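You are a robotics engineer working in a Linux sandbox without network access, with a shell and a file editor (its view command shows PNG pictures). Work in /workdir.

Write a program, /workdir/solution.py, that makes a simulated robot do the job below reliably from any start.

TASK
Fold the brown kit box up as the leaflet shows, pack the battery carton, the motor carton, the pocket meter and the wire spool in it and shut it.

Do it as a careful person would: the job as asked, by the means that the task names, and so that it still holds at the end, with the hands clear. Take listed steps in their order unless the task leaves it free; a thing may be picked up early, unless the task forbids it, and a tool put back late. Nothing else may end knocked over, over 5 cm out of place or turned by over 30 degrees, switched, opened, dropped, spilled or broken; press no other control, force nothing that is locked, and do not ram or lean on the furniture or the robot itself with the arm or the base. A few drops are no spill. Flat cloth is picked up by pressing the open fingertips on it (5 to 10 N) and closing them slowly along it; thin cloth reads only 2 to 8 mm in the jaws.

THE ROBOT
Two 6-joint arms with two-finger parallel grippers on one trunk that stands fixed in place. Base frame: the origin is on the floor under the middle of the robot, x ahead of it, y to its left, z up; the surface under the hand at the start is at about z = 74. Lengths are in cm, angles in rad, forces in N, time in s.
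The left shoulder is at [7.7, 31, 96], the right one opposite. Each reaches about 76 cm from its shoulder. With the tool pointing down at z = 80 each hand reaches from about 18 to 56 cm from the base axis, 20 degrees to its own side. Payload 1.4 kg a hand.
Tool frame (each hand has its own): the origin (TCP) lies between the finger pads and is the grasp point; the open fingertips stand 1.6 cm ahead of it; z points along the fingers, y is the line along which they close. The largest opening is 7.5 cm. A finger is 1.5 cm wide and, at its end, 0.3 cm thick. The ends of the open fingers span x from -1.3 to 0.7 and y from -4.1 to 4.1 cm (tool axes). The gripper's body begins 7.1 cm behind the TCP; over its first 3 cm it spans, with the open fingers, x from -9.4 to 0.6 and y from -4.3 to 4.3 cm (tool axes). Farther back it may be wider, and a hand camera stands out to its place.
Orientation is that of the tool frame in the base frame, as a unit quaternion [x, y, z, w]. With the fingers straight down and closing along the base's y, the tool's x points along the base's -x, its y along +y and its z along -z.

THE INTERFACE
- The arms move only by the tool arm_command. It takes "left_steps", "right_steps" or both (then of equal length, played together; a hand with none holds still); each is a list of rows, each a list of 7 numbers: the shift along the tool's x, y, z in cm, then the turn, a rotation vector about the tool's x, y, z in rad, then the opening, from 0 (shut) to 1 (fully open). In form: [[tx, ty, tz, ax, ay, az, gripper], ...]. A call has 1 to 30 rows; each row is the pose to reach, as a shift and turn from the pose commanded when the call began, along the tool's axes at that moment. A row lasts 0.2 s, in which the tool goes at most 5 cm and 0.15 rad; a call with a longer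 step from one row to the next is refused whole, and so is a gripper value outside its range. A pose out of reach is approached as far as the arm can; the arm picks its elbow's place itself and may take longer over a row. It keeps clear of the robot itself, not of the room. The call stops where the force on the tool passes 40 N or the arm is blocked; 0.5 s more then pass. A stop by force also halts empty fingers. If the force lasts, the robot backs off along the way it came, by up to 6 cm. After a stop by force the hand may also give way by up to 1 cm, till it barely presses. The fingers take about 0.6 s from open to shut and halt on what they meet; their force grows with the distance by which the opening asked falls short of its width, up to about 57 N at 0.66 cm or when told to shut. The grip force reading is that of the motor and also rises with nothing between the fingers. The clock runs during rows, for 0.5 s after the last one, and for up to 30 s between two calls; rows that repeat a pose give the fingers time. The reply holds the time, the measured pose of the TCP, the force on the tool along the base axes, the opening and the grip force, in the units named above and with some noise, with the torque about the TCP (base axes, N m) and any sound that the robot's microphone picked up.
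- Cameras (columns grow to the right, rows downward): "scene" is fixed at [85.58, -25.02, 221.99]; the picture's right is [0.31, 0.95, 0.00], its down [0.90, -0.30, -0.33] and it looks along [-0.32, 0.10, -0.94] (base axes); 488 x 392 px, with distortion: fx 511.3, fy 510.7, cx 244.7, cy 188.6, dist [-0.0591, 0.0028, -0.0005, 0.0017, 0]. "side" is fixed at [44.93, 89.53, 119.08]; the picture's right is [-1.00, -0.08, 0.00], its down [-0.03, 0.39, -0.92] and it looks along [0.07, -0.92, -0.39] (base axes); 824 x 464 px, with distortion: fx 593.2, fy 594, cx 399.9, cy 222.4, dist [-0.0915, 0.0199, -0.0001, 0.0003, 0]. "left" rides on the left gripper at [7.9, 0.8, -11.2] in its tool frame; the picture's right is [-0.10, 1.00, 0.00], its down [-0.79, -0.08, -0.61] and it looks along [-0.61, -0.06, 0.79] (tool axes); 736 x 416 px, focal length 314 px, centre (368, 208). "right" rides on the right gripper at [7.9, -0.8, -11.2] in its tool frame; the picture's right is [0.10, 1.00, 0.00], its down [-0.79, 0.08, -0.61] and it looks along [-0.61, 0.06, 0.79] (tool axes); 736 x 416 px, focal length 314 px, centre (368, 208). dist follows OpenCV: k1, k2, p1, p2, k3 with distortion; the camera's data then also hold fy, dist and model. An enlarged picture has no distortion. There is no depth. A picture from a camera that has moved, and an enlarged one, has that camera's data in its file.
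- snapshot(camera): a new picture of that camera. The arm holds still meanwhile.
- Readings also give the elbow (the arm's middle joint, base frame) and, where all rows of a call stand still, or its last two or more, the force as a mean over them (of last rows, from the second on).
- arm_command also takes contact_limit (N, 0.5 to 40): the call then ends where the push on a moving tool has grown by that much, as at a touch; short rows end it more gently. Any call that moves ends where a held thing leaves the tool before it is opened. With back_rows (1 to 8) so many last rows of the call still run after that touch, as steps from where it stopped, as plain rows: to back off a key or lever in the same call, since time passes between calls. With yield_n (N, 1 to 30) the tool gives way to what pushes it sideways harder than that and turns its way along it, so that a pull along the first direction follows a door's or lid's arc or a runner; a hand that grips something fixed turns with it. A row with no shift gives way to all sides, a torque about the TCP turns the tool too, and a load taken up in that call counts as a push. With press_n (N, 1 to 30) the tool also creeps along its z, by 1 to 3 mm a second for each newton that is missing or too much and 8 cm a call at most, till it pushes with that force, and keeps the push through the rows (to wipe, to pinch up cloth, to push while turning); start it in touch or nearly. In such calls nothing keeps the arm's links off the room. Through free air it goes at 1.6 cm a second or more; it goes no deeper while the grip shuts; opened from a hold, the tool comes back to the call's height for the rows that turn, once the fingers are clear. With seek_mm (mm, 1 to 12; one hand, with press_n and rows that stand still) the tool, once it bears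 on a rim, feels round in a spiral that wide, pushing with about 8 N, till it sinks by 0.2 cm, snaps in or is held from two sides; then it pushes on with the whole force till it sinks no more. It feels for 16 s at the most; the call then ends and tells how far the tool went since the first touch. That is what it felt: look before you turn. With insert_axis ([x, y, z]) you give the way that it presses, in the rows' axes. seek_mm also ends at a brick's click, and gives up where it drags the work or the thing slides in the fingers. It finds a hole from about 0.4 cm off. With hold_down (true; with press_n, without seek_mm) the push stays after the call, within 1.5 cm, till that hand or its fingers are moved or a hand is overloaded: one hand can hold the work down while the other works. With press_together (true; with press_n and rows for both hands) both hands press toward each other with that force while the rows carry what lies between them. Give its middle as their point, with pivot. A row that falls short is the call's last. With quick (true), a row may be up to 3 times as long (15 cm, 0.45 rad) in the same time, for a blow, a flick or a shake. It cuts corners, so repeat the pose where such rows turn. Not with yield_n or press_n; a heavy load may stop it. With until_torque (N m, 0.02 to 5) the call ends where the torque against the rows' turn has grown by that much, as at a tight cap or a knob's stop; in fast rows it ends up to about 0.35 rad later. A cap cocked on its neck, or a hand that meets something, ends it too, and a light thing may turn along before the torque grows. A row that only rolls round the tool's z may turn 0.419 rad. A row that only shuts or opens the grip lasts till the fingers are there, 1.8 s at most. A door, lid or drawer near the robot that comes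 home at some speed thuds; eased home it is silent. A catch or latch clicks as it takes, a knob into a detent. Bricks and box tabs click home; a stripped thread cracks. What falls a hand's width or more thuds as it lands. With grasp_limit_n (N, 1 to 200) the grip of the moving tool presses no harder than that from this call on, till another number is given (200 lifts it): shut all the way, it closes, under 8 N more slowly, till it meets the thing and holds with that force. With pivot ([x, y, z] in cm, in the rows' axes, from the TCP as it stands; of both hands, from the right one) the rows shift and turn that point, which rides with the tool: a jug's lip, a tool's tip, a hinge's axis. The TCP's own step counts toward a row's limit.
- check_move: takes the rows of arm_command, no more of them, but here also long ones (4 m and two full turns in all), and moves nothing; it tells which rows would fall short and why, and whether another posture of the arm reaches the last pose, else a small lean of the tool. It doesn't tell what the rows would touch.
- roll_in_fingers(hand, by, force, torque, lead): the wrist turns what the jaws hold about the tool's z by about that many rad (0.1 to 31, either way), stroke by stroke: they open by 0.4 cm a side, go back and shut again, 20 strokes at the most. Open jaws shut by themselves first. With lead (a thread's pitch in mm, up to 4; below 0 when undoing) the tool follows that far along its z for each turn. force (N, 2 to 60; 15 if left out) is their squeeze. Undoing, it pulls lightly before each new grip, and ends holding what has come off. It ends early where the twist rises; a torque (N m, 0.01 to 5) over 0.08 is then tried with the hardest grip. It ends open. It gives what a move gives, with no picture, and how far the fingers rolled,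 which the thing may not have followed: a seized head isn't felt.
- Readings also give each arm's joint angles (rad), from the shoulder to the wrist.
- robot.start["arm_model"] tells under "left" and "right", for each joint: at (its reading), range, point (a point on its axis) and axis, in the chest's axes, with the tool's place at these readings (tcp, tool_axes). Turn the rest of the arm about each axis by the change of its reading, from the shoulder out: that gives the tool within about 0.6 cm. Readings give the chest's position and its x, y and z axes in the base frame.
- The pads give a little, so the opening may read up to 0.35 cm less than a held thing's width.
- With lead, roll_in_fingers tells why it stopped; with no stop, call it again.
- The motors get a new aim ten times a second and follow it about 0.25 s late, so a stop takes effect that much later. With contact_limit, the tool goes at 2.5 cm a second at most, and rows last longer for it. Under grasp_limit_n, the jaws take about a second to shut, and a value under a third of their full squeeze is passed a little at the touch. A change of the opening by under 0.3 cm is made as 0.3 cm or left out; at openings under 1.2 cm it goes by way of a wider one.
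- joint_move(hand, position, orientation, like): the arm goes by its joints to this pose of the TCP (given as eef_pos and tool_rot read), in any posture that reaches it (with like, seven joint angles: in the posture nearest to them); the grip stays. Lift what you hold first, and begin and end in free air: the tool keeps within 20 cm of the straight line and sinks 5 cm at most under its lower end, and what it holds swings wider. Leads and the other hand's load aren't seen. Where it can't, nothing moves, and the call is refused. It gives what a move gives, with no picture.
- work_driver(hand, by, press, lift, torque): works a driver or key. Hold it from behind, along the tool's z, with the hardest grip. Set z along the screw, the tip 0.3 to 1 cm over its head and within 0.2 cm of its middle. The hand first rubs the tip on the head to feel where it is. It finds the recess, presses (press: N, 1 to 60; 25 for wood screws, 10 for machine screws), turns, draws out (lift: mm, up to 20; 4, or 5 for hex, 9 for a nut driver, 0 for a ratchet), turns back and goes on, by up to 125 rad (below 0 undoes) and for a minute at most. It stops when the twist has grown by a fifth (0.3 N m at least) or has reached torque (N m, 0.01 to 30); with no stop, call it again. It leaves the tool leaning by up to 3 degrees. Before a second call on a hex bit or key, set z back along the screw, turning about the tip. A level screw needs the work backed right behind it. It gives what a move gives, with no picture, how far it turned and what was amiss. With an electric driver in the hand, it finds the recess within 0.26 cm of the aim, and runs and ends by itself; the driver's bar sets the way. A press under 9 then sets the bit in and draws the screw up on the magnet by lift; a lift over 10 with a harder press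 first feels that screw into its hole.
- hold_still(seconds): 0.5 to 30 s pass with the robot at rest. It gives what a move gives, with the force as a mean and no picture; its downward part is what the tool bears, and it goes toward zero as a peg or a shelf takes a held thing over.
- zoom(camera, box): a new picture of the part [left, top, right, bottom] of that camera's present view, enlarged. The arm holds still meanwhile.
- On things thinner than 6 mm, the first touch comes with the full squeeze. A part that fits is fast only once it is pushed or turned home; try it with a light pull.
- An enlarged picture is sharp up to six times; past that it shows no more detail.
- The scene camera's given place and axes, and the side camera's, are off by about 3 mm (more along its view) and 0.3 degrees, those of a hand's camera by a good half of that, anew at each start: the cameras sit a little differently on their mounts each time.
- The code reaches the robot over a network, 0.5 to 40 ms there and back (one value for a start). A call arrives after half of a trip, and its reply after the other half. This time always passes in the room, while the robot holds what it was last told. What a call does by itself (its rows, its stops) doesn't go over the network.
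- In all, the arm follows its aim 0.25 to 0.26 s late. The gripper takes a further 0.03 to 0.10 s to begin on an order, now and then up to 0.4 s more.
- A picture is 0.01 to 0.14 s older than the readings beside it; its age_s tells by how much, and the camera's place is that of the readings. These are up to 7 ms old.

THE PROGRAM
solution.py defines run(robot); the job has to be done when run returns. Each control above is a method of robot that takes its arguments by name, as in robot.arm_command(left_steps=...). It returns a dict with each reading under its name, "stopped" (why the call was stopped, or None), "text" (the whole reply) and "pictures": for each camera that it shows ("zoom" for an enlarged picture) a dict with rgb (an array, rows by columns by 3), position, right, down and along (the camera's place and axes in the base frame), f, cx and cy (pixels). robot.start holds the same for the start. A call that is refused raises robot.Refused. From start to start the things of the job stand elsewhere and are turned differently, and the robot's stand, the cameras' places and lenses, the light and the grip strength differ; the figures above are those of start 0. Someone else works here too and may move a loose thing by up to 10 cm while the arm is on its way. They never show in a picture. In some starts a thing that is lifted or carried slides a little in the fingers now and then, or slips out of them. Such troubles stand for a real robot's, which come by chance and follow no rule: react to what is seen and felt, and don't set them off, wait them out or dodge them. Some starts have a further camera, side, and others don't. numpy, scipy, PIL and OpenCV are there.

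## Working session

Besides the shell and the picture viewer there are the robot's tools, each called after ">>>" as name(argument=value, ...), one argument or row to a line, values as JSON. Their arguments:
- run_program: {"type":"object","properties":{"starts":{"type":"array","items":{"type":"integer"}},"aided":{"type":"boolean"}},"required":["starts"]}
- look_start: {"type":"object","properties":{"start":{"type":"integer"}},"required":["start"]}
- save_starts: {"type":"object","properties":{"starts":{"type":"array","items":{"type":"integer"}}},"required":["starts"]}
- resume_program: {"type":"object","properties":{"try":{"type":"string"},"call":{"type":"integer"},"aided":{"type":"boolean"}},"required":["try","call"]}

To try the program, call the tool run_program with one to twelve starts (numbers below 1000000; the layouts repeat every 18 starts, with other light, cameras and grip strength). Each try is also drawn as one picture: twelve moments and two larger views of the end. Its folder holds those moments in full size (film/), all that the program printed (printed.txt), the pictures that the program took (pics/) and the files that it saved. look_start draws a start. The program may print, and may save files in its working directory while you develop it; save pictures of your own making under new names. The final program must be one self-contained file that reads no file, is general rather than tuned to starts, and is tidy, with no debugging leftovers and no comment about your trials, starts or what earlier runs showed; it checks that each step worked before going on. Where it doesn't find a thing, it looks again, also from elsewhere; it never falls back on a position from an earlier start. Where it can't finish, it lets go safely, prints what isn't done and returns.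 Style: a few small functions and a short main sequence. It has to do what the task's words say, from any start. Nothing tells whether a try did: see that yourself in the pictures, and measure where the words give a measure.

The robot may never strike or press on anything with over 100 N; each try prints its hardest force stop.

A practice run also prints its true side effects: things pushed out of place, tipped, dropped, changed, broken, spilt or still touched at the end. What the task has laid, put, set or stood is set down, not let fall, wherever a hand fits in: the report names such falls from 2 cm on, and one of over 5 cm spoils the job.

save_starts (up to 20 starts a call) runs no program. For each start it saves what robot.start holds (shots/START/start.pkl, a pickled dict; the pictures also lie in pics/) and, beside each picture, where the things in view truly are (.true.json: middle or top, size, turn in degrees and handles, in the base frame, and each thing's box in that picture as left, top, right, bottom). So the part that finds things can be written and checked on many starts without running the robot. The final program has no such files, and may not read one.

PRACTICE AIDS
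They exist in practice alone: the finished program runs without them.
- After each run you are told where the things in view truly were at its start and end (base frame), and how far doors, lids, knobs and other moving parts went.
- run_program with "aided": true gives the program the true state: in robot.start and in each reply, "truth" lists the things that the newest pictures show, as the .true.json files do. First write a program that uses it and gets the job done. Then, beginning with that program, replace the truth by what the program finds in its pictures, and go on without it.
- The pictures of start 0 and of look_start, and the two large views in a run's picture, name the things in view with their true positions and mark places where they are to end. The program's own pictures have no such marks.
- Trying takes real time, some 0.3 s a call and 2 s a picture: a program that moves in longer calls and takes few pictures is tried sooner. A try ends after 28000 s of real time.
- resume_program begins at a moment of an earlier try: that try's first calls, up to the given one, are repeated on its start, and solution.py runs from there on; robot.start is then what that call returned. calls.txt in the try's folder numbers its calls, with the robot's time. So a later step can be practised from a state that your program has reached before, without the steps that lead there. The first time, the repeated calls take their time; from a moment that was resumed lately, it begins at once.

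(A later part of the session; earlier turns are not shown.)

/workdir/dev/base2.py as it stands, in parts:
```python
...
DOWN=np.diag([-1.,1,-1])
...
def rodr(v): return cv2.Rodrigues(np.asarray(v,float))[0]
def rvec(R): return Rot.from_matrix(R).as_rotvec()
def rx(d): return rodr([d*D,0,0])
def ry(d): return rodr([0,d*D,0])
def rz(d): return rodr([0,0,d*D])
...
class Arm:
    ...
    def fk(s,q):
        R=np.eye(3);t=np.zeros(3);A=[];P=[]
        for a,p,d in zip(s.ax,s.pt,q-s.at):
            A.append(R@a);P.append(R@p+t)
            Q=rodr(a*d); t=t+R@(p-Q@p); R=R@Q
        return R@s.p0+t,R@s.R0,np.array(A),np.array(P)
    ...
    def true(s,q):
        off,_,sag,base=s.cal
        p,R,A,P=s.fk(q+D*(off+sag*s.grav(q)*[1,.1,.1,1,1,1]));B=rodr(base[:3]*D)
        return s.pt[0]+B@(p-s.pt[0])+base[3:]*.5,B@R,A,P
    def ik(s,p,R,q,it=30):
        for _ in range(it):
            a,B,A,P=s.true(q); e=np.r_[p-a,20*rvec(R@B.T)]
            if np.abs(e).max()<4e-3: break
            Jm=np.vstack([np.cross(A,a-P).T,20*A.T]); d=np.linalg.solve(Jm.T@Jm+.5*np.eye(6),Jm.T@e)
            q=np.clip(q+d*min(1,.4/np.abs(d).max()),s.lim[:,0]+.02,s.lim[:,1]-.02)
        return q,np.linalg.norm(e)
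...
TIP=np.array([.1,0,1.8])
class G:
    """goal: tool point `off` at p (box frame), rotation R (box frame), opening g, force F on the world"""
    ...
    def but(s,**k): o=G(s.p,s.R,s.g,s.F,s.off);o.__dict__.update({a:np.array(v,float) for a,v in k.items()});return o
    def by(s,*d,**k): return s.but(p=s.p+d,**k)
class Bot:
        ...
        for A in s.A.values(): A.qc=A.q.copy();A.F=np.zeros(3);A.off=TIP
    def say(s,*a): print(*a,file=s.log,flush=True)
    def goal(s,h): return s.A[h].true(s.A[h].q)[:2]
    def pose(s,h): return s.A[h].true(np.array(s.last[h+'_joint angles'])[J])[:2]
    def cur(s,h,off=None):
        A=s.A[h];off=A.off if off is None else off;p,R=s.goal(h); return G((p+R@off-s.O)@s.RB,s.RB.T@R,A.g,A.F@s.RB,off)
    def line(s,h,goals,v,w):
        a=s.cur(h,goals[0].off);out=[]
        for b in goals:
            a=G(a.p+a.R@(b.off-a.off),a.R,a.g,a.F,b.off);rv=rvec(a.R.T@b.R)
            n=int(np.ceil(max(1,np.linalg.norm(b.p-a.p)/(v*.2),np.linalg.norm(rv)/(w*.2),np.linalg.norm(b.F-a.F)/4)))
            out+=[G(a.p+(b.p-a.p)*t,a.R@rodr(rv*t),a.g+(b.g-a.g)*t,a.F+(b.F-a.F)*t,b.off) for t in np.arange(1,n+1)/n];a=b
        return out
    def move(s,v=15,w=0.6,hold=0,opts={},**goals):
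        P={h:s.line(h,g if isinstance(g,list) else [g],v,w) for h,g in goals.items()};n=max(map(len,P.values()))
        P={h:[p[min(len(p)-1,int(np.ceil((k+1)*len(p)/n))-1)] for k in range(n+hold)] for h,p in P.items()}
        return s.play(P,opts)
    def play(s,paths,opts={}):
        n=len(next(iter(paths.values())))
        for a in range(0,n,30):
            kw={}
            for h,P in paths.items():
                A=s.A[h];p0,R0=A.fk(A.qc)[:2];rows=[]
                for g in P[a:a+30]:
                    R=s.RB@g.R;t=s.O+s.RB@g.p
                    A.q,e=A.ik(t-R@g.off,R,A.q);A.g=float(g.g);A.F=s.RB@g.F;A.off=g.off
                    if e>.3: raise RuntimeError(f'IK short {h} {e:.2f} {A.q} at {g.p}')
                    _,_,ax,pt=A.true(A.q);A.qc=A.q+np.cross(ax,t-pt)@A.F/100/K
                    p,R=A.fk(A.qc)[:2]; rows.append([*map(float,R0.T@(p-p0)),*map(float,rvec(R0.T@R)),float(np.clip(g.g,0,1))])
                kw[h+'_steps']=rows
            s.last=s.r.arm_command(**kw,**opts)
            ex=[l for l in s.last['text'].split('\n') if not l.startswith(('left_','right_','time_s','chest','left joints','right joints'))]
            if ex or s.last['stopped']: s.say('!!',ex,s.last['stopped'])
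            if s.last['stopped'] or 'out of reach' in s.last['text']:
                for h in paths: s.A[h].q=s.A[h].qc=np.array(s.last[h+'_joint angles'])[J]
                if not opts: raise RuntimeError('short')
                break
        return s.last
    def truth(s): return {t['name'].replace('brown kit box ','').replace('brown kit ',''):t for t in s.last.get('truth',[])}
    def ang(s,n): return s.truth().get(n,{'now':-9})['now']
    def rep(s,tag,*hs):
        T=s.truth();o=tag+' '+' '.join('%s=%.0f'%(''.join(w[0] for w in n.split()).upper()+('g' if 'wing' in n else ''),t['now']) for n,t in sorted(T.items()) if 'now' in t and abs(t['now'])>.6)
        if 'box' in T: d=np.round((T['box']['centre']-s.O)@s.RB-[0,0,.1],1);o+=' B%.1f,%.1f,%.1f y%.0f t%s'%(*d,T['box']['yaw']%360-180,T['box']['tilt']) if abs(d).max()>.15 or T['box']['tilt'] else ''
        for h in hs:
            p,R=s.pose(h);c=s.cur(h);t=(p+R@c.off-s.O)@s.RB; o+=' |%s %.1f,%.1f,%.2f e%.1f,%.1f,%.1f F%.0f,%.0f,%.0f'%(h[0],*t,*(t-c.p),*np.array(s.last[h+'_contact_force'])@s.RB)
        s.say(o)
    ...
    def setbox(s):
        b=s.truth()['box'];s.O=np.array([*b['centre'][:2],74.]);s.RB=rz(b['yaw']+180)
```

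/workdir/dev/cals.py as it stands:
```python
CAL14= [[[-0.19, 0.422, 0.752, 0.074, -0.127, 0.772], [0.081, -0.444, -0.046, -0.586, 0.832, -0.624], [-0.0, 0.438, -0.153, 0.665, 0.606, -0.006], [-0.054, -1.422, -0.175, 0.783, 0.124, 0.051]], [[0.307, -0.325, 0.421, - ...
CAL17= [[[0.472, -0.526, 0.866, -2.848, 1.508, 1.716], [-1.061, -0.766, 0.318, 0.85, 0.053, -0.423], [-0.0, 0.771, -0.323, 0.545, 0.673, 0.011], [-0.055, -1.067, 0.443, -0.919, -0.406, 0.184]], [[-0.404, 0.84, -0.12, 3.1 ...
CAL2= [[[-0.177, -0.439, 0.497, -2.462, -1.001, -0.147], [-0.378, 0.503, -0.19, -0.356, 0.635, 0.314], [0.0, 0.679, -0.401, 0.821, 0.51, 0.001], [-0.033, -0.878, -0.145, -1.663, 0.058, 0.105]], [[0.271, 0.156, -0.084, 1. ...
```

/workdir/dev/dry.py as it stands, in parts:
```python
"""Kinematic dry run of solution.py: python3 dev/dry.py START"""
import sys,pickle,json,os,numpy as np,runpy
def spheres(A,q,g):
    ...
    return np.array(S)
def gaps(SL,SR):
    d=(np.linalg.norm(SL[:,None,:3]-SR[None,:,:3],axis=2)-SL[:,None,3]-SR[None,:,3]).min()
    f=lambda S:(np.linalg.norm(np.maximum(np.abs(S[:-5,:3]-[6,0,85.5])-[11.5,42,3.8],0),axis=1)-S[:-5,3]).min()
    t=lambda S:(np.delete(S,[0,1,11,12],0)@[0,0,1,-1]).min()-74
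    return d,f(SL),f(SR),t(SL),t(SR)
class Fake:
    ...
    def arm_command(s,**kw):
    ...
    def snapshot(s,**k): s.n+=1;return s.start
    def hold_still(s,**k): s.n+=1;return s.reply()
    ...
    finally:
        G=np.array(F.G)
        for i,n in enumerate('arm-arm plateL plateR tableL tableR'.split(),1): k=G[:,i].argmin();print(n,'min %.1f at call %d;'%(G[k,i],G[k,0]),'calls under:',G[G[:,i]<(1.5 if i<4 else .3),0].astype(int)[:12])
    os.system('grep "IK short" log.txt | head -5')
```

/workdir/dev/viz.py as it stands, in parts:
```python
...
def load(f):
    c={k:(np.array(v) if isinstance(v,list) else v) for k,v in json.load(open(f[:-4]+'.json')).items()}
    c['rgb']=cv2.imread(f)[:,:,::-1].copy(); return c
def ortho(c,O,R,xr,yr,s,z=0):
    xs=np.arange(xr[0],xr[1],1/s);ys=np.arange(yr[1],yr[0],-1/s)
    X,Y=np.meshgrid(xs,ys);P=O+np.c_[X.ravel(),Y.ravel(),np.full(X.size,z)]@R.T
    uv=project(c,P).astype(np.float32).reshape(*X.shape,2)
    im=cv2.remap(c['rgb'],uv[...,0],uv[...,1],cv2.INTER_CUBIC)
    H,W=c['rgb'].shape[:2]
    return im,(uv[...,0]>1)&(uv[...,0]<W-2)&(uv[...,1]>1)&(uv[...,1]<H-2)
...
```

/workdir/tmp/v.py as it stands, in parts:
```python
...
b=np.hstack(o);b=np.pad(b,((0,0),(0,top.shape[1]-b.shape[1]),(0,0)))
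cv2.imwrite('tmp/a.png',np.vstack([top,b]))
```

```bash
cd /workdir; cat > dev/e12.py <<'E'
def run(robot):
    b=Bot(robot,CAL17); b.setbox()
    H=G((7,0,.35),rx(-40)@rz(-20)@DOWN)
    e=-13.45;g=1;a=5;P=G((e,0,.1),ry(-a)@rz(90)@DOWN,g,off=(.1,3.75*g,1.8))
    b.move(left=H.by(0,0,5),right=P.by(-1,0,7))
    b.move(left=[H,H.but(F=(0,0,-16))],v=5,hold=1);b.setbox()
    def go(P,tag,v=2,**k):
        b.move(right=P,v=v,hold=1,**k); b.rep(tag,'right')
    b.move(right=P.by(-.6,0,1));b.move(right=[P.by(-.6,0,0,F=(0,0,-1)),P.but(F=(3,0,-1))],v=3,hold=1);robot.snapshot(camera='scene')
    N=9
    go(P.but(F=(N,0,-1)),'push',left=H.but(F=(-.6*N,0,-16)))
    for t in(2,4,7,10,15,20,25,30):
        c,s=np.cos(t*D),np.sin(t*D);T=min(2,t*.3)
        go(P.by(4.8*(1-c),0,4.8*s,F=(N*c+T*s,0,T*c-N*s)),'t%d'%t)
    robot.snapshot(camera='right')
    go(P.by(-.7,0,2.3),'rel',left=H.but(F=(0,0,-16)))
    if b.ang('right side')<5 and not hasattr(robot,"G"): return
    Q=G((-8.65,0,0),rx(20)@ry(-15)@rz(90)@DOWN);b.move(right=[P.by(-1.5,0,2),Q.by(-6.3,0,2),Q.by(-6,0,.6)])
    pol=lambda t,r=3.3:Q.by(-r*np.cos(t*D)-.45*np.sin(t*D),0,max(.5,.14+r*np.sin(t*D)-.45*np.cos(t*D)))
    for t in(60,90,110,130,150):
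        b.move(right=[pol(u) for u in range(20,t+1,10)],hold=2,v=6);b.rep('t%d'%t,'right')
        b.move(right=[pol(u) for u in range(t,19,-10)],v=8);b.rep('rel')
    b.last=robot.hold_still(seconds=10);b.rep('10s');robot.snapshot(camera='right')
E
./mk e12
```

```text
arm-arm min -2.2 at call 14; calls under: [ 2  3  4  6  7  8  9 10 11 12 13 14]
plateL min 13.4 at call 1; calls under: []
plateR min 1.8 at call 17; calls under: []
tableL min -4.8 at call 6; calls under: [ 2  3  4  6  7  8  9 10 11 12 13 14]
tableR min 2.6 at call 4; calls under: []
```

```bash
cd /workdir; for v in "rx(-40)@rz(-90)" "rx(-40)@rz(-60)" "rx(-30)@ry(10)@rz(-90)" "rx(-45)@rz(-120)" "rx(-25)@rz(-150)"; do sed -i "s/H=G((7,0,.35),.*@DOWN)/H=G((7.5,0,.35),$v@DOWN)/" dev/e12.py; echo $v; ./mk e12 2>&1 | grep -E "arm-arm min|IK short"|tail -1; done
```

```text
rx(-40)@rz(-90)
arm-arm min -4.4 at call 14; calls under: [ 1  2  3  4  6  7  8  9 10 11 12 13]
rx(-40)@rz(-60)
arm-arm min -4.4 at call 14; calls under: [ 1  2  3  4  6  7  8  9 10 11 12 13]
rx(-30)@ry(10)@rz(-90)
arm-arm min -4.4 at call 14; calls under: [ 1  2  3  4  6  7  8  9 10 11 12 13]
rx(-45)@rz(-120)
arm-arm min -4.4 at call 14; calls under: [ 1  2  3  4  6  7  8  9 10 11 12 13]
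rx(-25)@rz(-150)
arm-arm min -4.4 at call 14; calls under: [ 1  2  3  4  6  7  8  9 10 11 12 13]
```

```bash
cd /workdir; python3 - <<'E'
s=open('dev/dry.py').read()
s=s.replace("def gaps(SL,SR):\n    d=(np.linalg.norm(SL[:,None,:3]-SR[None,:,:3],axis=2)-SL[:,None,3]-SR[None,:,3]).min()","NM=['finger']*8+['body']*3+['finger']*8+['body']*3+['motor']*4+['bracket']*3+['cam']+['wrist']*3+['fore']*7+['upper']*5\nWORST=[99,'']\ndef gaps(SL,SR):\n    d=(np.linalg.norm(SL[:,None,:3]-SR[None,:,:3],axis=2)-SL[:,None,3]-SR[None,:,3]);i,j=np.unravel_index(d.argmin(),d.shape);d=d.min()\n    if d<WORST[0]: WORST[:]=d,f'L {NM[i]} {SL[i].round(0)} R {NM[j]} {SR[j].round(0)}'")
s=s.replace("        G=np.array(F.G)\n","        G=np.array(F.G);print(WORST[1])\n")
open('dev/dry.py','w').write(s)
E
./mk e12
```

```text
L fore [38. 16. 99.  4.] R wrist [37. 15. 97.  3.]
arm-arm min -4.4 at call 14; calls under: [ 1  2  3  4  6  7  8  9 10 11 12 13]
plateL min 13.4 at call 1; calls under: []
plateR min 1.8 at call 17; calls under: []
tableL min -3.9 at call 6; calls under: [ 2  3  4  6  7  8  9 10 11 12 13 14]
tableR min 2.6 at call 4; calls under: []
```

```bash
cd /workdir; python3 - <<'E'
import json,glob
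for s in range(18):
    d={}
    for f in glob.glob(f'shots/{s}/pics/000_*.true.json'):
        for t in json.load(open(f))['things']: d[t['name']]=t
    o=' '.join('%s(%.0f,%.0f)'%(n[0],*d[n]['centre'][:2]) for n in('battery carton','motor carton','pocket meter','wire spool') if n in d)
    L=d.get('leaflet');b=d['brown kit box']
    print(s,'box(%.0f,%.0f,%.0f)'%(*b['centre'][:2],b['yaw']%360-180),o,L and (L['centre'],L.get('size'),L['yaw'],L.get('tilt'),L.get('foot_top_z')),[n for n in d if 'kit box' not in n and n[0] not in 'bmpwl'])
E
```

```text
0 box(42,-27,10) b(43,28) m(42,6) p(69,7) w(46,16) None []
1 box(32,-15,-11) b(28,16) m(31,26) p(41,17) w(45,37) None []
2 box(38,-6,-30) b(39,27) m(66,28) p(30,33) w(55,14) None []
3 box(48,-15,5) b(38,19) m(43,9) p(55,16) w(55,25) None []
4 box(37,-14,-13) b(30,24) m(47,12) p(38,16) w(28,13) None []
5 box(49,-12,2) b(40,18) m(49,18) p(46,31) w(57,22) None []
6 box(38,-15,-26) b(64,11) m(48,24) p(52,10) w(39,16) None []
7 box(43,-16,-5) b(51,15) m(39,18) p(32,27) w(54,24) None []
8 box(41,-23,-9) b(42,7) m(36,24) p(45,25) w(64,11) None []
9 box(50,-7,4) b(59,39) m(35,23) p(58,19) w(45,21) None []
10 box(41,-27,30) b(57,2) m(30,5) p(40,3) w(49,21) None []
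11 box(33,-18,-12) b(31,26) m(49,16) p(23,21) w(42,26) None []
12 box(32,-8,22) b(25,34) m(40,17) p(52,24) w(24,22) None []
13 box(34,-22,3) b(43,25) m(50,6) p(56,-3) w(39,4) None []
14 box(38,-8,21) b(40,31) m(60,31) p(28,22) w(46,15) None []
15 box(41,-19,-2) b(52,2) m(38,9) p(44,23) w(58,10) None []
16 box(30,-17,4) b(24,9) m(43,13) p(24,19) w(33,16) None []
17 box(41,5,2) b(64,24) m(29,28) p(61,8) w(38,32) None []
```

View /workdir/tmp/scenes_a.png

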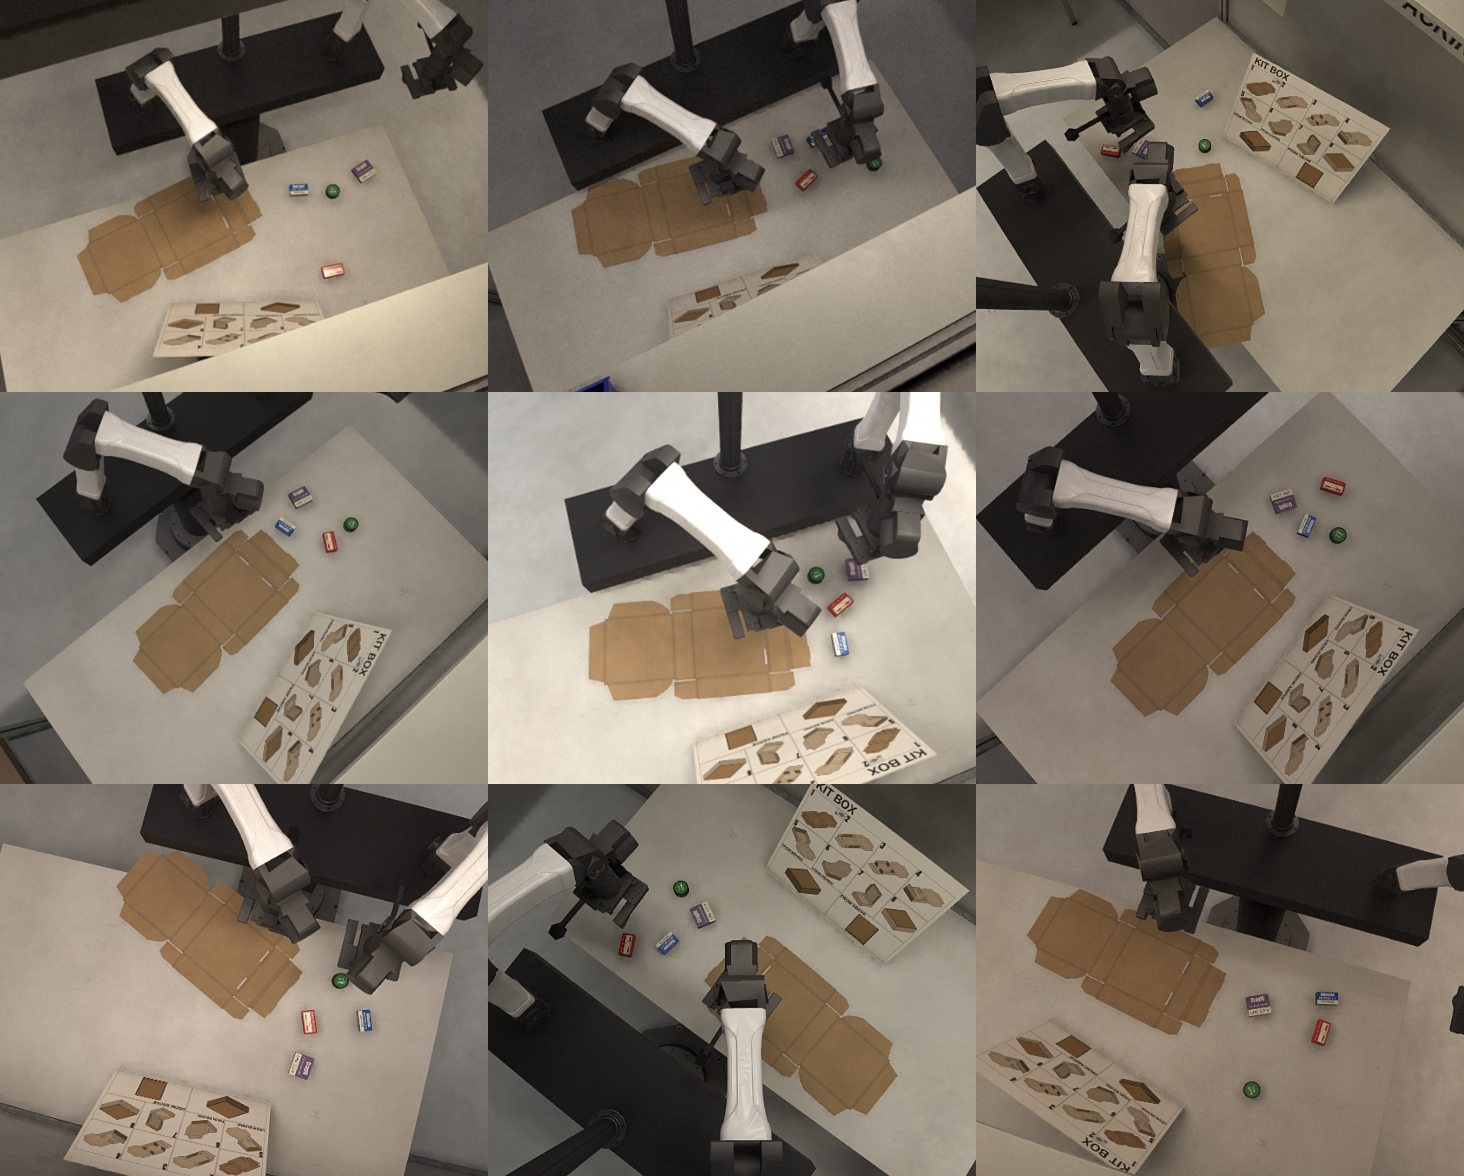

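```bash
cd /workdir; cat > tmp/o.py <<'E'
import sys;sys.path.insert(0,'dev')
from viz import *
o=[]
for s in range(18):
    c=load(f'shots/{s}/pics/000_scene.png')
    im,ok=ortho(c,np.array([0,0,74.]),rz(-90),(-60,70),(5,90),2.5)
    im=(255*(im/im.max())**.7).astype(np.uint8)[:,:,::-1].copy();im[~ok]=0
    for x in(20,40,60): cv2.line(im,(0,int((90-x)*2.5)),(400,int((90-x)*2.5)),(0,255,255) if x==40 else (255,255,0),1)
    for y in(30,0,-30): cv2.line(im,(int((60-y)*2.5),0),(int((60-y)*2.5),300),(255,255,0),1)
    cv2.putText(im,str(s),(3,16),0,.6,(0,0,255),2);o.append(im)
o+=[o[0]*0]*2
cv2.imwrite('tmp/a.png',np.vstack([np.hstack(o[k:k+4]) for k in range(0,20,4)]))
E
python3 tmp/o.py
```

```text
(no output)
```

View /workdir/tmp/a.png

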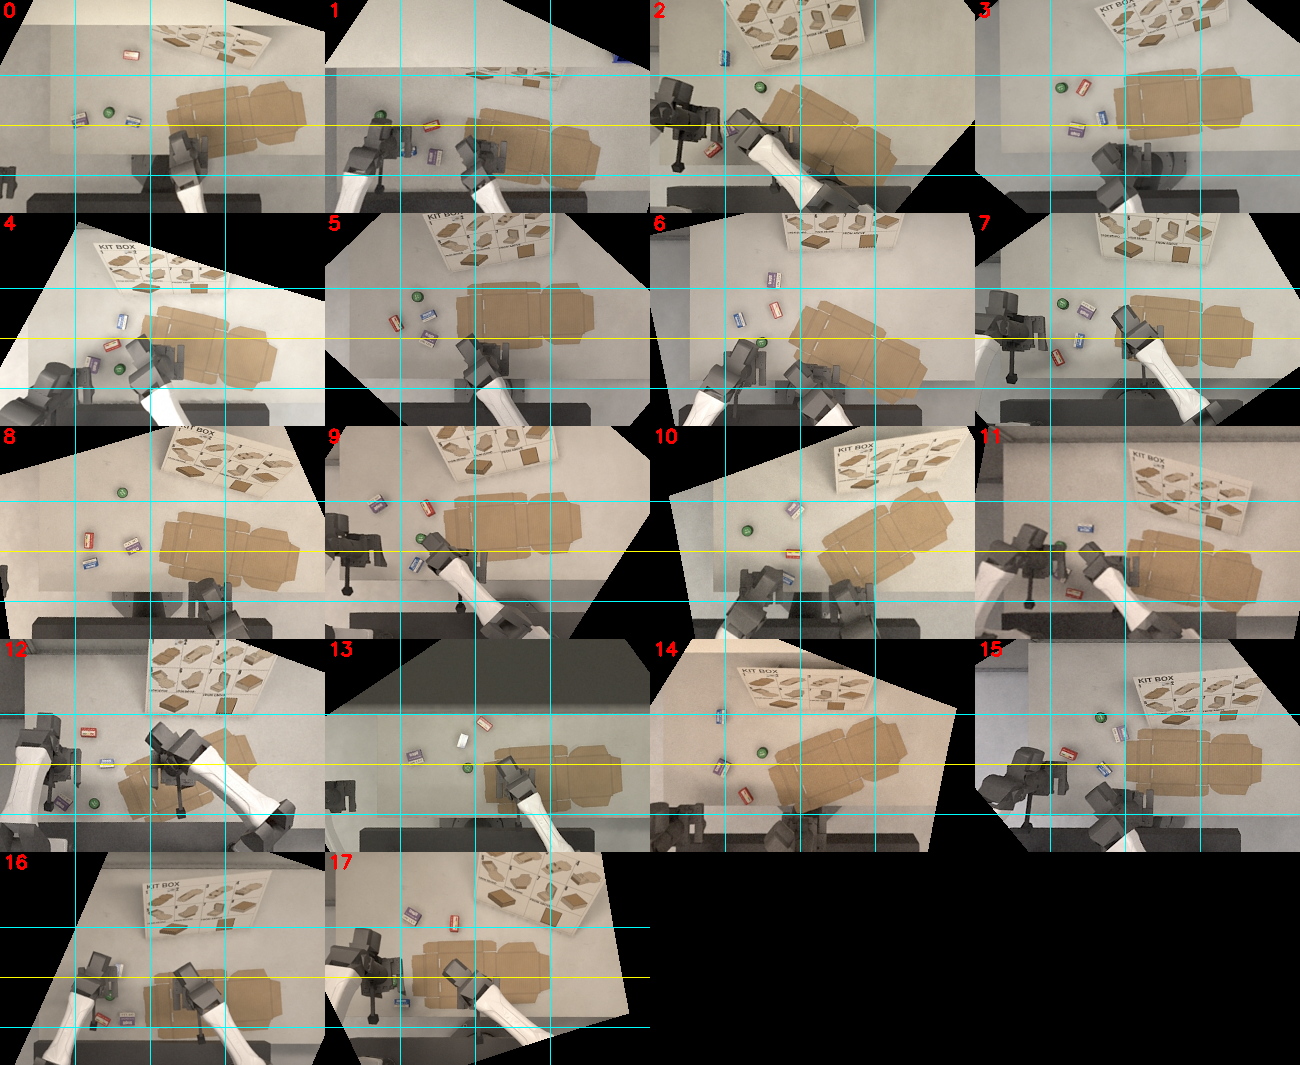

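```bash
cd /workdir; cat > dev/rec.py <<'E'
class Rec:
    """dev only: records replies; replays the first N of an earlier try when resuming"""
    def __init__(s,robot,resume):
        s.r=robot;s.Refused=robot.Refused;s.rec=[robot.start];s.old=[];s.G=getattr(robot,'G',None)
        if resume and s.G is None: s.old=pickle.load(open(resume[0],'rb'))[:resume[1]+1];s.rec=s.old[:1]
        s.start=s.rec[0]
    def __getattr__(s,n):
        def f(**k):
            r=s.old[len(s.rec)] if len(s.rec)<len(s.old) else getattr(s.r,n)(**k)
            s.rec.append(r);return r
        return f
    def live(s): return len(s.rec)>=len(s.old)
def run(robot):
    R=Rec(robot,RESUME)
    try: main(R)
    except RuntimeError as e:
        if R.G is not None: raise
        print('ERR',e)
    finally:
        if R.G is None: pickle.dump(R.rec,open('rec.pkl','wb'))
E
cat > mk <<'E'
#!/bin/bash
# mk NAME START [TRY CALL]
cd /workdir; R=None; [ -n "$3" ] && R="('$(ls -d /workdir/runs/$3*)/rec.pkl',$4)"
(cat dev/base2.py dev/cals.py dev/rec.py; echo "RESUME=$R"; cat dev/$1.py) > solution.py; python3 dev/dry.py ${2:-17} 2>&1 | tail -8
E
python3 - <<'E'
s=open('dev/base2.py').read()
s=s.replace("    def say(s,*a): print(*a,file=s.log,flush=True)","    def say(s,*a):\n        if s.r.live(): print('#%d'%(len(s.r.rec)-1),*a,file=s.log,flush=True)")
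s=s.replace("        b=s.truth()['box'];s.O","        if s.r.G is not None and hasattr(s,'O'): return\n        b=s.truth()['box'];s.O")
open('dev/base2.py','w').write(s)
E
cat > dev/f1.py <<'E'
VL=rx(-33)@rz(-90)@DOWN; VR=rx(33)@rz(90)@DOWN
WORK=(39,-7,0)
def park(b):
    at=lambda p:G((np.array(p)-b.O)@b.RB,b.RB.T@DOWN,0)
    up={h:b.cur(h,TIP) for h in b.A}
    b.move(**{h:[u.but(p=(*u.p[:2],max(u.p[2],9)),F=(0,0,0)),at((32,28 if h=='left' else -48,90))] for h,u in up.items()},v=20,w=.7)
def look(b,tag):
    park(b);b.r.snapshot(camera='scene');b.move(left=b.cur('left'));b.rep(tag);b.setbox()
def drag(b,x,y,yaw):
    P=G((0,-8,.3),DOWN,1);b.move(right=[P.by(0,0,3)]);b.move(right=P.but(F=(0,0,-6)),v=4)
    O,RB=np.array([x,y,74.]),rz(yaw)
    b.move(right=P.but(p=(O+RB@P.p-b.O)@b.RB,R=b.RB.T@RB@DOWN,F=(0,0,-6)),v=6,hold=1)
    b.O,b.RB=O,RB;b.move(right=[P,P.by(0,0,3)],v=6)
def press(b,h,P,F=15):
    c=b.cur(h,TIP);b.move(**{h:[c.but(p=(*c.p[:2],max(7,c.p[2])),F=(0,0,0)),P.but(p=(*P.p[:2],7)),P.by(0,0,1)]})
    P=P.but(F=(0,0,-F));b.move(**{h:[P.but(F=(0,0,-2)),P]},v=4);return P
def fold(b,h,H,hinge,n,L,R,side,N,end,tag,lift=30):
    """hinge point, n inward unit vector, L lever; R upright tool whose finger `side` is the outer one"""
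    o='left' if h=='right' else 'right';n=np.array([*n,0.]);Z=np.array([0,0,1.]);hinge=np.array([*hinge,.1])
    P=G(hinge-n*L,rodr(np.cross(n,Z)*5*D)@R,1,off=(.1,3.75*side,1.8))
    c=b.cur(h,P.off);b.move(**{h:[c.but(p=(*c.p[:2],max(7,c.p[2]))),P.by(*(-.7*n+7*Z)),P.by(*(-.7*n+Z))]})
    aim=(H.p-P.p)*[1,1,0];aim=aim/(aim@n)-n
    b.move(**{h:[P.by(*(-.7*n),F=-Z),P.but(F=3*n-Z)]},v=3,hold=1)
    b.move(**{h:P.but(F=N*(n+aim)-Z),o:H.but(F=H.F-.6*N*(n+aim))},hold=1);b.rep(tag+' push',h)
    out=lambda t:-n*np.cos(t*D)+Z*np.sin(t*D)
    for ts in((2,4,6,9,12),range(15,lift+1,3)):
        b.play({h:[P.but(p=hinge+L*out(t),F=N*(aim-out(t))+min(10/L,t*.3)*out(t+90)) for t in ts]});b.rep('lift',h)
    t0=lift-12
    b.move(**{h:[P.but(p=hinge+L*out(lift)-n*1.2),P.but(p=hinge+L*out(t0)-n*.8-Z*min(1.2,L*np.sin(t0*D)-.2))],o:H},v=5);b.rep('rel')
    arc=lambda t:P.but(p=hinge+L*out(t)-Z*min(1.2,L*np.sin(t*D)-.2)+n*.5*max(0,1-t/80) if t<=90 else hinge+(L-1.2)*out(t)-.14*out(t+90))
    for e in end:
        b.move(**{h:[arc(t) for t in[*range(t0,e,8),e]]},v=6,hold=2);b.rep('t%d'%e,h)
        b.move(**{h:arc(e).by(*(-n*2))},v=6);b.rep('rel');t0=e-20
    b.move(**{h:arc(e).by(*(-n*2+4*Z))})
def main(robot):
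    b=Bot(robot,CAL17); b.setbox()
    drag(b,*WORK);look(b,'dragged')
    H=press(b,'left',G((6,-1,.3),VL))
    fold(b,'right',H,(-8.65,-5),(1,0),4.8,rz(90)@DOWN,1,9,(70,90,105),'near')
    b.move(right=G((-10,-16,9),rz(90)@DOWN,1))
    H=press(b,'left',G((-4,-1,.3),VL))
    fold(b,'right',H,(8.65,-5),(-1,0),4.8,rz(90)@DOWN,-1,9,(105,),'far')
    look(b,'sides')
E
./mk f1
```

```text
L fore [37.  1. 96.  4.] R wrist [36. -2. 96.  3.]
arm-arm min -4.2 at call 12; calls under: [10 11 12 13 14 15 16 17 18 19 20 21]
plateL min 9.4 at call 31; calls under: []
plateR min 4.5 at call 11; calls under: []
tableL min -4.0 at call 12; calls under: [ 9 10 11 12 13 14 15 16 17 18 19 20]
tableR min 0.6 at call 28; calls under: []
```

```bash
cd /workdir; cat > tmp/p.py <<'E'
import sys,pickle;sys.path.insert(0,'dev')
from base2 import *
st=pickle.load(open('shots/17/start.pkl','rb'))
for h,p,R in(('left',(45,-8,74.3),rx(-33)@rz(-90)@DOWN),('right',(29.3,-12,74.3),rz(90)@DOWN),('left',(45,-8,74.3),DOWN)):
    A=Arm(st['arm_model'],h,np.zeros((4,6)));q,e=A.ik(np.array(p)-R@TIP,R,A.q,100);print(h,q/D,e);print(A.fk(q)[3].round(1).tolist());print(A.fk(q)[2].round(2).tolist())
print(A.lim/D)
E
python3 tmp/p.py
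```

```text
left [ 39.14  58.81  69.83  29.06  65.01 -45.86] 0.003116723282919224
[[6.0, 30.0, 91.9], [7.6, 28.7, 96.0], [25.1, 14.5, 109.7], [42.8, 0.0, 99.1], [47.8, -4.0, 93.7], [45.0, -3.7, 89.3]]
[[0.0, 0.0, -1.0], [0.63, 0.78, 0.0], [0.63, 0.78, 0.0], [0.63, 0.78, 0.0], [0.72, -0.58, 0.38], [-0.0, 0.54, 0.84]]
right [ 44.01  30.45 120.93  28.63  90.   -45.99] 0.002610687163022529
[[6.0, -30.0, 91.9], [7.4, -28.6, 96.0], [17.1, -19.3, 118.8], [29.3, -7.5, 100.1], [32.1, -4.8, 92.7], [29.3, -7.5, 89.2]]
[[0.0, 0.0, 1.0], [-0.69, 0.72, 0.0], [-0.69, 0.72, 0.0], [-0.69, 0.72, -0.0], [-0.72, -0.69, 0.0], [0.0, -0.0, -1.0]]
left [41.11 76.28 32.74 68.54 89.98 41.41] 3.6201088184390664
[[6.0, 30.0, 91.9], [7.5, 28.7, 96.0], [26.8, 11.8, 102.3], [45.8, -4.7, 100.0], [49.0, -7.5, 92.7], [46.1, -5.0, 89.0]]
[[0.0, 0.0, -1.0], [0.66, 0.75, 0.0], [0.66, 0.75, 0.0], [0.66, 0.75, 0.0], [0.75, -0.66, 0.04], [-0.03, 0.03, 1.0]]
[[-148.  173.]
 [ -88.  118.]
 [   2.  175.]
 [ -88.   88.]
 [   2.  178.]
 [-118.  118.]]
```

View /workdir/runs/015_start17/film.png

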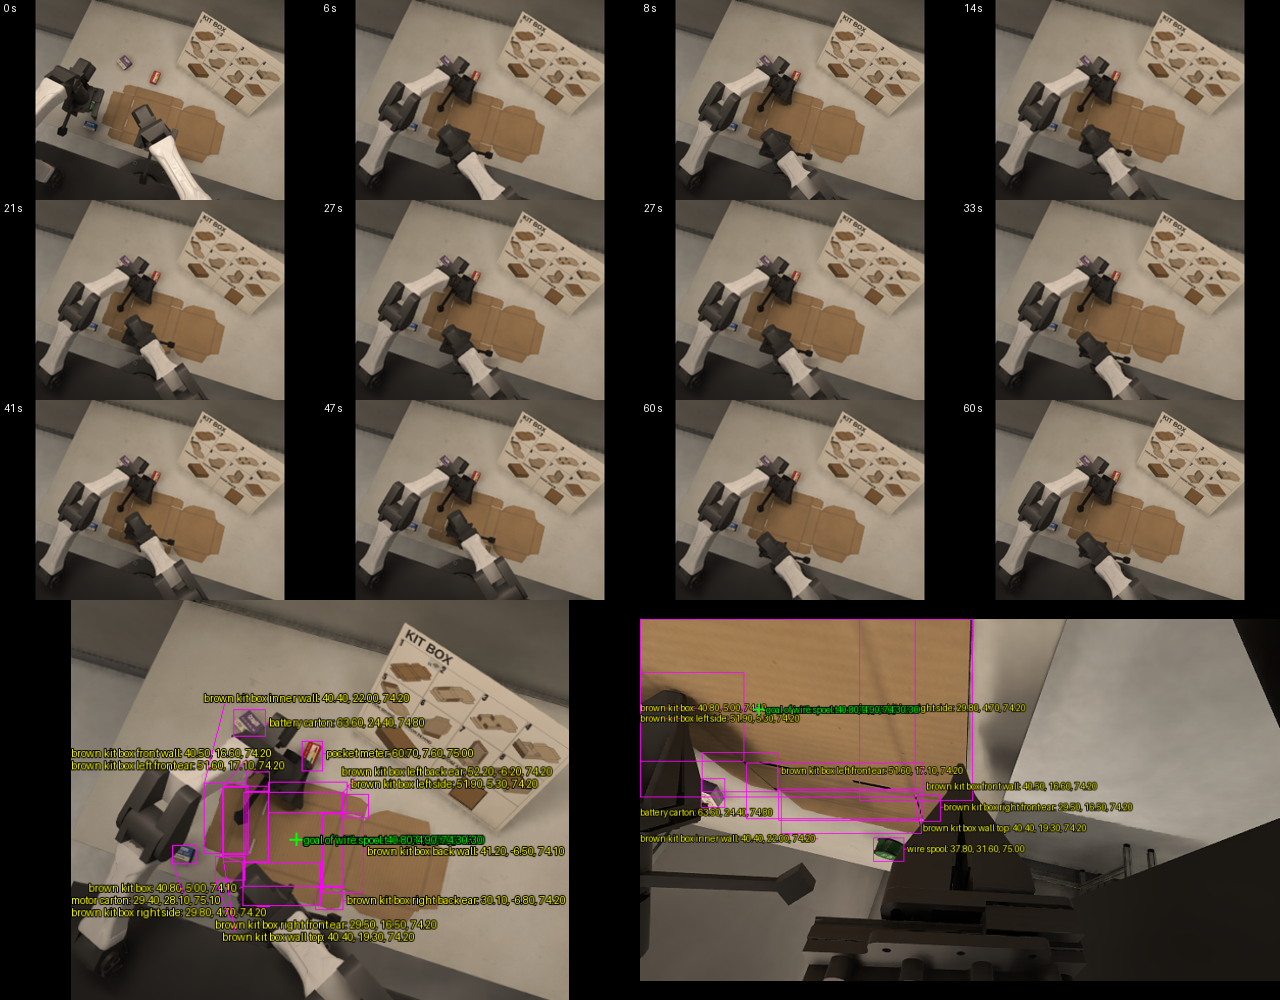

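```bash
cd /workdir; cat > dev/clear.py <<'E'
import sys,pickle,itertools;sys.path.insert(0,'/workdir/dev')
from base2 import *
from dry import spheres,gaps,NM
st=pickle.load(open('/workdir/shots/17/start.pkl','rb'))
AR={h:Arm(st['arm_model'],h,np.zeros((4,6))) for h in('left','right')}
def conf(h,g,W):
    A=AR[h];RB=rz(W[2]);R=RB@g.R;t=np.array([*W[:2],74])+RB@g.p
    q,e=A.ik(t-R@g.off,R,A.at,60)
    if e>.1: return None
    _,_,ax,pt=A.true(q);qc=q+np.cross(ax,t-pt)@(RB@g.F)/100/K
    m=min((np.minimum(x-A.lim[:,0],A.lim[:,1]-x)/D).min() for x in(q,qc))
    return spheres(A,q,g.g),spheres(A,qc,g.g),m,np.linalg.norm(A.fk(qc)[0]-A.fk(q)[0])
def gap(a,b): return min((np.linalg.norm(x[:,None,:3]-y[None,:,:3],axis=2)-x[:,None,3]-y[None,:,3]).min() for x,y in((a[0],b[0]),(a[1],b[1])))
def plate(a): return min((np.linalg.norm(np.maximum(np.abs(S[:-5,:3]-[6,0,85.5])-[11.5,42,3.8],0),axis=1)-S[:-5,3]).min() for S in a[:2])
def low(a): return (np.delete(a[0],[0,1,2,11,12,13],0)@[0,0,1,-1]).min()-74
def search(h,p,F,others,W,n=6,minlow=2.5):
    o='left' if h=='right' else 'right';O=[conf(o,g,W) for g in others]
    if any(x is None for x in O): print('pusher unreachable',[x is None for x in O]);return
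    print('pusher margin',[round(x[2]) for x in O],'plate',[round(plate(x),1) for x in O]);res=[];s=-1 if h=='left' else 1
    for a,c,y in itertools.product(range(10,56,10),(-30,-15,0,15),range(-120,121,30)):
        x=conf(h,G(p,rx(s*a)@ry(c)@rz(y)@DOWN,0,F),W)
        if x and x[2]>4 and low(x)>minlow and plate(x)>2: res.append((round(min(gap(x,k) for k in O),1),s*a,c,y,round(x[2]),round(low(x),1),round(x[3],1)))
    for r in sorted(res)[::-1][:n]: print('  gap %.1f rx%d ry%d rz%d margin%d low%.1f off%.1f'%r)
def pad(p,n,yaw,side,F=0,g=1):
    n=np.array([*n,0.]);return G(p,rodr(np.cross(n,[0,0,1])*5*D)@rz(yaw)@DOWN,g,F*n,(.1,3.75*side*g,1.8))
E
cat > tmp/p.py <<'E'
import sys;sys.path.insert(0,'dev')
from clear import *
for W in((39,-7,0),(39,-12,0)):
  print(W,'near');search('left',(6,-1,.3),(-5,0,-15),[pad((-13.45,-5,0),(1,0),90,1,9),pad((-7.5,-5,3.5),(1,0),90,1,0)],W,4)
  print('far');search('left',(-4,-1,.3),(5,0,-15),[pad((13.45,-5,0),(-1,0),90,-1,9),pad((7.5,-5,3.5),(-1,0),90,-1,0)],W,4)
E
python3 tmp/p.py
```

```text
(39, -7, 0) near
pusher margin [50, 53] plate [np.float64(5.1), np.float64(11.1)]
  gap 3.5 rx-50 ry0 rz-30 margin47 low2.6 off12.1
  gap 2.9 rx-40 ry0 rz0 margin48 low3.0 off11.7
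  gap 2.8 rx-40 ry0 rz-30 margin49 low3.5 off11.7
  gap 2.7 rx-40 ry15 rz-60 margin12 low3.4 off9.4
far
pusher margin [11, 30] plate [np.float64(16.7), np.float64(19.8)]
  gap 4.1 rx-20 ry-30 rz-120 margin62 low3.6 off7.7
  gap 3.8 rx-10 ry-30 rz-120 margin62 low3.4 off6.6
  gap 3.4 rx-30 ry-30 rz-90 margin57 low3.6 off8.6
  gap 3.1 rx-10 ry-30 rz-90 margin65 low4.0 off6.1
(39, -12, 0) near
pusher margin [41, 55] plate [np.float64(5.1), np.float64(11.1)]
  gap 3.5 rx-50 ry0 rz-30 margin44 low2.6 off13.2
  gap 2.9 rx-40 ry0 rz0 margin41 low3.0 off12.7
  gap 2.9 rx-40 ry0 rz-30 margin41 low3.5 off12.6
  gap 1.7 rx-30 ry0 rz-30 margin24 low4.2 off11.4
far
pusher margin [16, 34] plate [np.float64(18.7), np.float64(19.8)]
  gap 4.1 rx-20 ry-30 rz-120 margin62 low3.6 off8.5
  gap 3.8 rx-10 ry-30 rz-120 margin56 low3.4 off7.5
  gap 3.4 rx-30 ry-30 rz-90 margin66 low3.6 off9.5
  gap 3.1 rx-10 ry-30 rz-90 margin56 low4.0 off7.0
```

```bash
cd /workdir; python3 - <<'E'
s=open('dev/f1.py').read()
s=s.replace("G((6,-1,.3),VL))","G((6,-1,.3),rx(-43)@rz(-15)@DOWN),12)").replace("G((-4,-1,.3),VL))","G((-3,-1,.3),rx(-27)@ry(-25)@rz(-100)@DOWN),12)").replace(",1,9,(",",1,7.5,(").replace(",-1,9,(",",-1,7.5,(")
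open('dev/f1.py','w').write(s)
E
./mk f1
```

```text
call 35 row too long 1
call 35 row too long 2
L finger [ 33. -14.  93.   1.] R body [ 32. -15.  92.   2.]
arm-arm min -1.5 at call 24; calls under: [24 25 26]
plateL min 3.7 at call 31; calls under: []
plateR min 4.5 at call 11; calls under: []
tableL min -4.6 at call 12; calls under: [ 9 10 11 12 13 14 15 16 17 18 19 20]
tableR min 0.7 at call 28; calls under: []
```

```bash
cd /workdir; python3 - <<'E'
s=open('dev/base2.py').read()
a=s.index("    def play(s,paths");b=s.index("            ex=[l for l")
s=s[:a]+'''    def play(s,paths,opts={}):
        seq={h:[np.r_[s.A[h].qc,s.A[h].g]] for h in paths}
        for gs in zip(*paths.values()):
            new={};n=1
            for h,g in zip(paths,gs):
                A=s.A[h];R=s.RB@g.R;t=s.O+s.RB@g.p
                A.q,e=A.ik(t-R@g.off,R,A.q);A.g=float(g.g);A.F=s.RB@g.F;A.off=g.off
                if e>.3: raise RuntimeError(f'IK short {h} {e:.2f} {A.q} at {g.p}')
                _,_,ax,pt=A.true(A.q);new[h]=np.r_[A.q+np.cross(ax,t-pt)@A.F/100/K,A.g]
                (p0,R0),(p,R)=A.fk(seq[h][-1][:6])[:2],A.fk(new[h][:6])[:2]
                n=max(n,int(np.ceil(max(np.linalg.norm(p-p0)/4.6,np.linalg.norm(rvec(R0.T@R))/.142))))
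            for h in paths: seq[h]+=list(np.linspace(seq[h][-1],new[h],n+1)[1:])
        for a in range(1,len(seq[h]),30):
            kw={}
            for h,Q in seq.items():
                A=s.A[h];p0,R0=A.fk(A.qc)[:2];rows=[]
                for q in Q[a:a+30]:
                    A.qc=q[:6];p,R=A.fk(A.qc)[:2]; rows.append([*map(float,R0.T@(p-p0)),*map(float,rvec(R0.T@R)),float(np.clip(q[6],0,1))])
                kw[h+'_steps']=rows
            s.last=s.r.arm_command(**kw,**opts)
'''+s[b:]
open('dev/base2.py','w').write(s)
s=open('dev/f1.py').read()
s=s.replace("G((-10,-16,9)","G((-6,-25,9)")
s=s.replace("c=b.cur(h,TIP);b.move(**{h:[c.but(p=(*c.p[:2],max(7,c.p[2])),F=(0,0,0)),","c=b.cur(h,TIP).but(F=(0,0,0));b.move(**{h:[c,c.but(p=(*c.p[:2],max(7,c.p[2]))),")
s=s.replace("up={h:b.cur(h,TIP) for h in b.A}","up={h:b.cur(h,TIP).but(F=(0,0,0)) for h in b.A}").replace("[u.but(p=(*u.p[:2],max(u.p[2],9)),F=(0,0,0)),","[u,u.but(p=(*u.p[:2],max(u.p[2],9))),")
open('dev/f1.py','w').write(s)
E
./mk f1
```

```text
L fore [41.  6. 93.  4.] R wrist [35. -2. 95.  3.]
arm-arm min 2.5 at call 12; calls under: []
plateL min 3.7 at call 31; calls under: []
plateR min 4.5 at call 11; calls under: []
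tableL min -4.6 at call 12; calls under: [ 9 10 11 12 13 14 15 16 17 18 19 20]
tableR min 0.7 at call 28; calls under: []
```

>>> run_program(
  starts=[17],
  aided=true,
)

```text
start 17: the program ran to its end; ended at 70 s after 37 calls; force stops 0; side effects: none; picture: runs/019_start17/film.png
truly, at the start (base frame, cm): brown kit box middle [40.8, 5.0, 74.1], turned -178.0 degrees; battery carton middle [63.6, 24.4, 74.8], turned -121.0 degrees; brown kit box inside top [40.9, 4.9, 74.3], turned -178.0 degrees; motor carton middle [29.4, 28.1, 75.1], turned -89.0 degrees; pocket meter middle [60.7, 7.6, 75.0], turned 176.0 degrees; wire spool middle [37.8, 31.6, 75.0], turned 59.0 degrees; brown kit box right back ear middle [30.1, -6.8, 74.1], turned to 0.0 degrees (shut 90.0, open 0.0); brown kit box right side middle [29.8, 4.7, 74.1], turned to 0.0 degrees (shut 90.0, open 0.0); brown kit box right front ear middle [29.5, 16.5, 74.1], turned to -0.0 degrees (shut 90.0, open 0.0); brown kit box inner wall middle [40.4, 22.0, 74.1], turned to 0.0 degrees (shut 90.0, open 0.0); brown kit box wall top middle [40.5, 19.3, 74.1], turned to -0.0 degrees (shut 90.0, open 0.0); brown kit box front wall middle [40.5, 16.6, 74.1], turned to -0.0 degrees (shut 90.0, open 0.0); brown kit box back wall middle [41.2, -6.5, 74.1], turned to -0.0 degrees (shut 90.0, open 0.0); brown kit box right lid wing middle [31.4, -18.2, 74.1], turned to 0.0 degrees (shut 90.0, open 0.0); brown kit box lid middle [41.5, -17.6, 74.1], turned to 0.0 degrees (shut 90.0, open 0.0); brown kit box left front ear middle [51.6, 17.1, 74.1], turned to -0.0 degrees (shut 90.0, open 0.0)
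truly, at the end (base frame, cm): brown kit box middle [40.1, -2.8, 74.1], turned -180.0 degrees; battery carton middle [63.6, 24.4, 74.8], turned -121.0 degrees; brown kit box inside top [40.1, -3.0, 74.3], turned -180.0 degrees; motor carton middle [29.4, 28.1, 75.1], turned -89.0 degrees; pocket meter middle [60.7, 7.6, 75.0], turned 176.0 degrees; wire spool middle [37.8, 31.6, 75.0], turned 59.0 degrees; brown kit box lid flap middle [40.3, -36.0, 74.1], turned to 0.0 degrees (shut 90.0, open 0.0); brown kit box inner wall middle [39.9, 14.2, 74.2], turned to -0.0 degrees (shut 90.0, open 0.0); brown kit box wall top middle [40.0, 11.5, 74.2], turned to -0.0 degrees (shut 90.0, open 0.0); brown kit box right front ear middle [28.9, 8.9, 74.2], turned to 0.0 degrees (shut 90.0, open 0.0); brown kit box front wall middle [40.0, 8.8, 74.2], turned to 0.0 degrees (shut 90.0, open 0.0); brown kit box right lid wing middle [30.2, -25.8, 74.2], turned to 0.2 degrees (shut 90.0, open 0.0); brown kit box lid middle [40.2, -25.4, 74.1], turned to -0.0 degrees (shut 90.0, open 0.0); brown kit box left front ear middle [51.0, 9.0, 74.2], turned to 0.0 degrees (shut 90.0, open 0.0); brown kit box left lid wing middle [50.3, -25.7, 74.2], turned to 0.1 degrees (shut 90.0, open 0.0); brown kit box right side middle [29.0, -2.9, 74.2], turned to 0.1 degrees (shut 90.0, open 0.0)
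truly, parts that move: brown kit box right back ear turns from 90 (shut) to 0 (open) degrees: 0 at the start, 0 to 0.1 on the way, 0.1 at the end; brown kit box right side turns from 90 (shut) to 0 (open) degrees: 0 at the start, 0 to 0.1 on the way, 0.1 at the end; brown kit box right front ear turns from 90 (shut) to 0 (open) degrees: -0 at the start, -0 to -0 on the way, 0 at the end; brown kit box inner wall turns from 90 (shut) to 0 (open) degrees: 0 at the start, 0 to 0 on the way, -0 at the end; brown kit box wall top turns from 90 (shut) to 0 (open) degrees: -0 at the start, -0 to -0 on the way, -0 at the end; brown kit box front wall turns from 90 (shut) to 0 (open) degrees: -0 at the start, -0 to -0 on the way, 0 at the end; brown kit box back wall turns from 90 (shut) to 0 (open) degrees: -0 at the start, -0 to 0.1 on the way, 0.1 at the end; brown kit box right lid wing turns from 90 (shut) to 0 (open) degrees: 0 at the start, 0 to 0.2 on the way, 0.2 at the end
```

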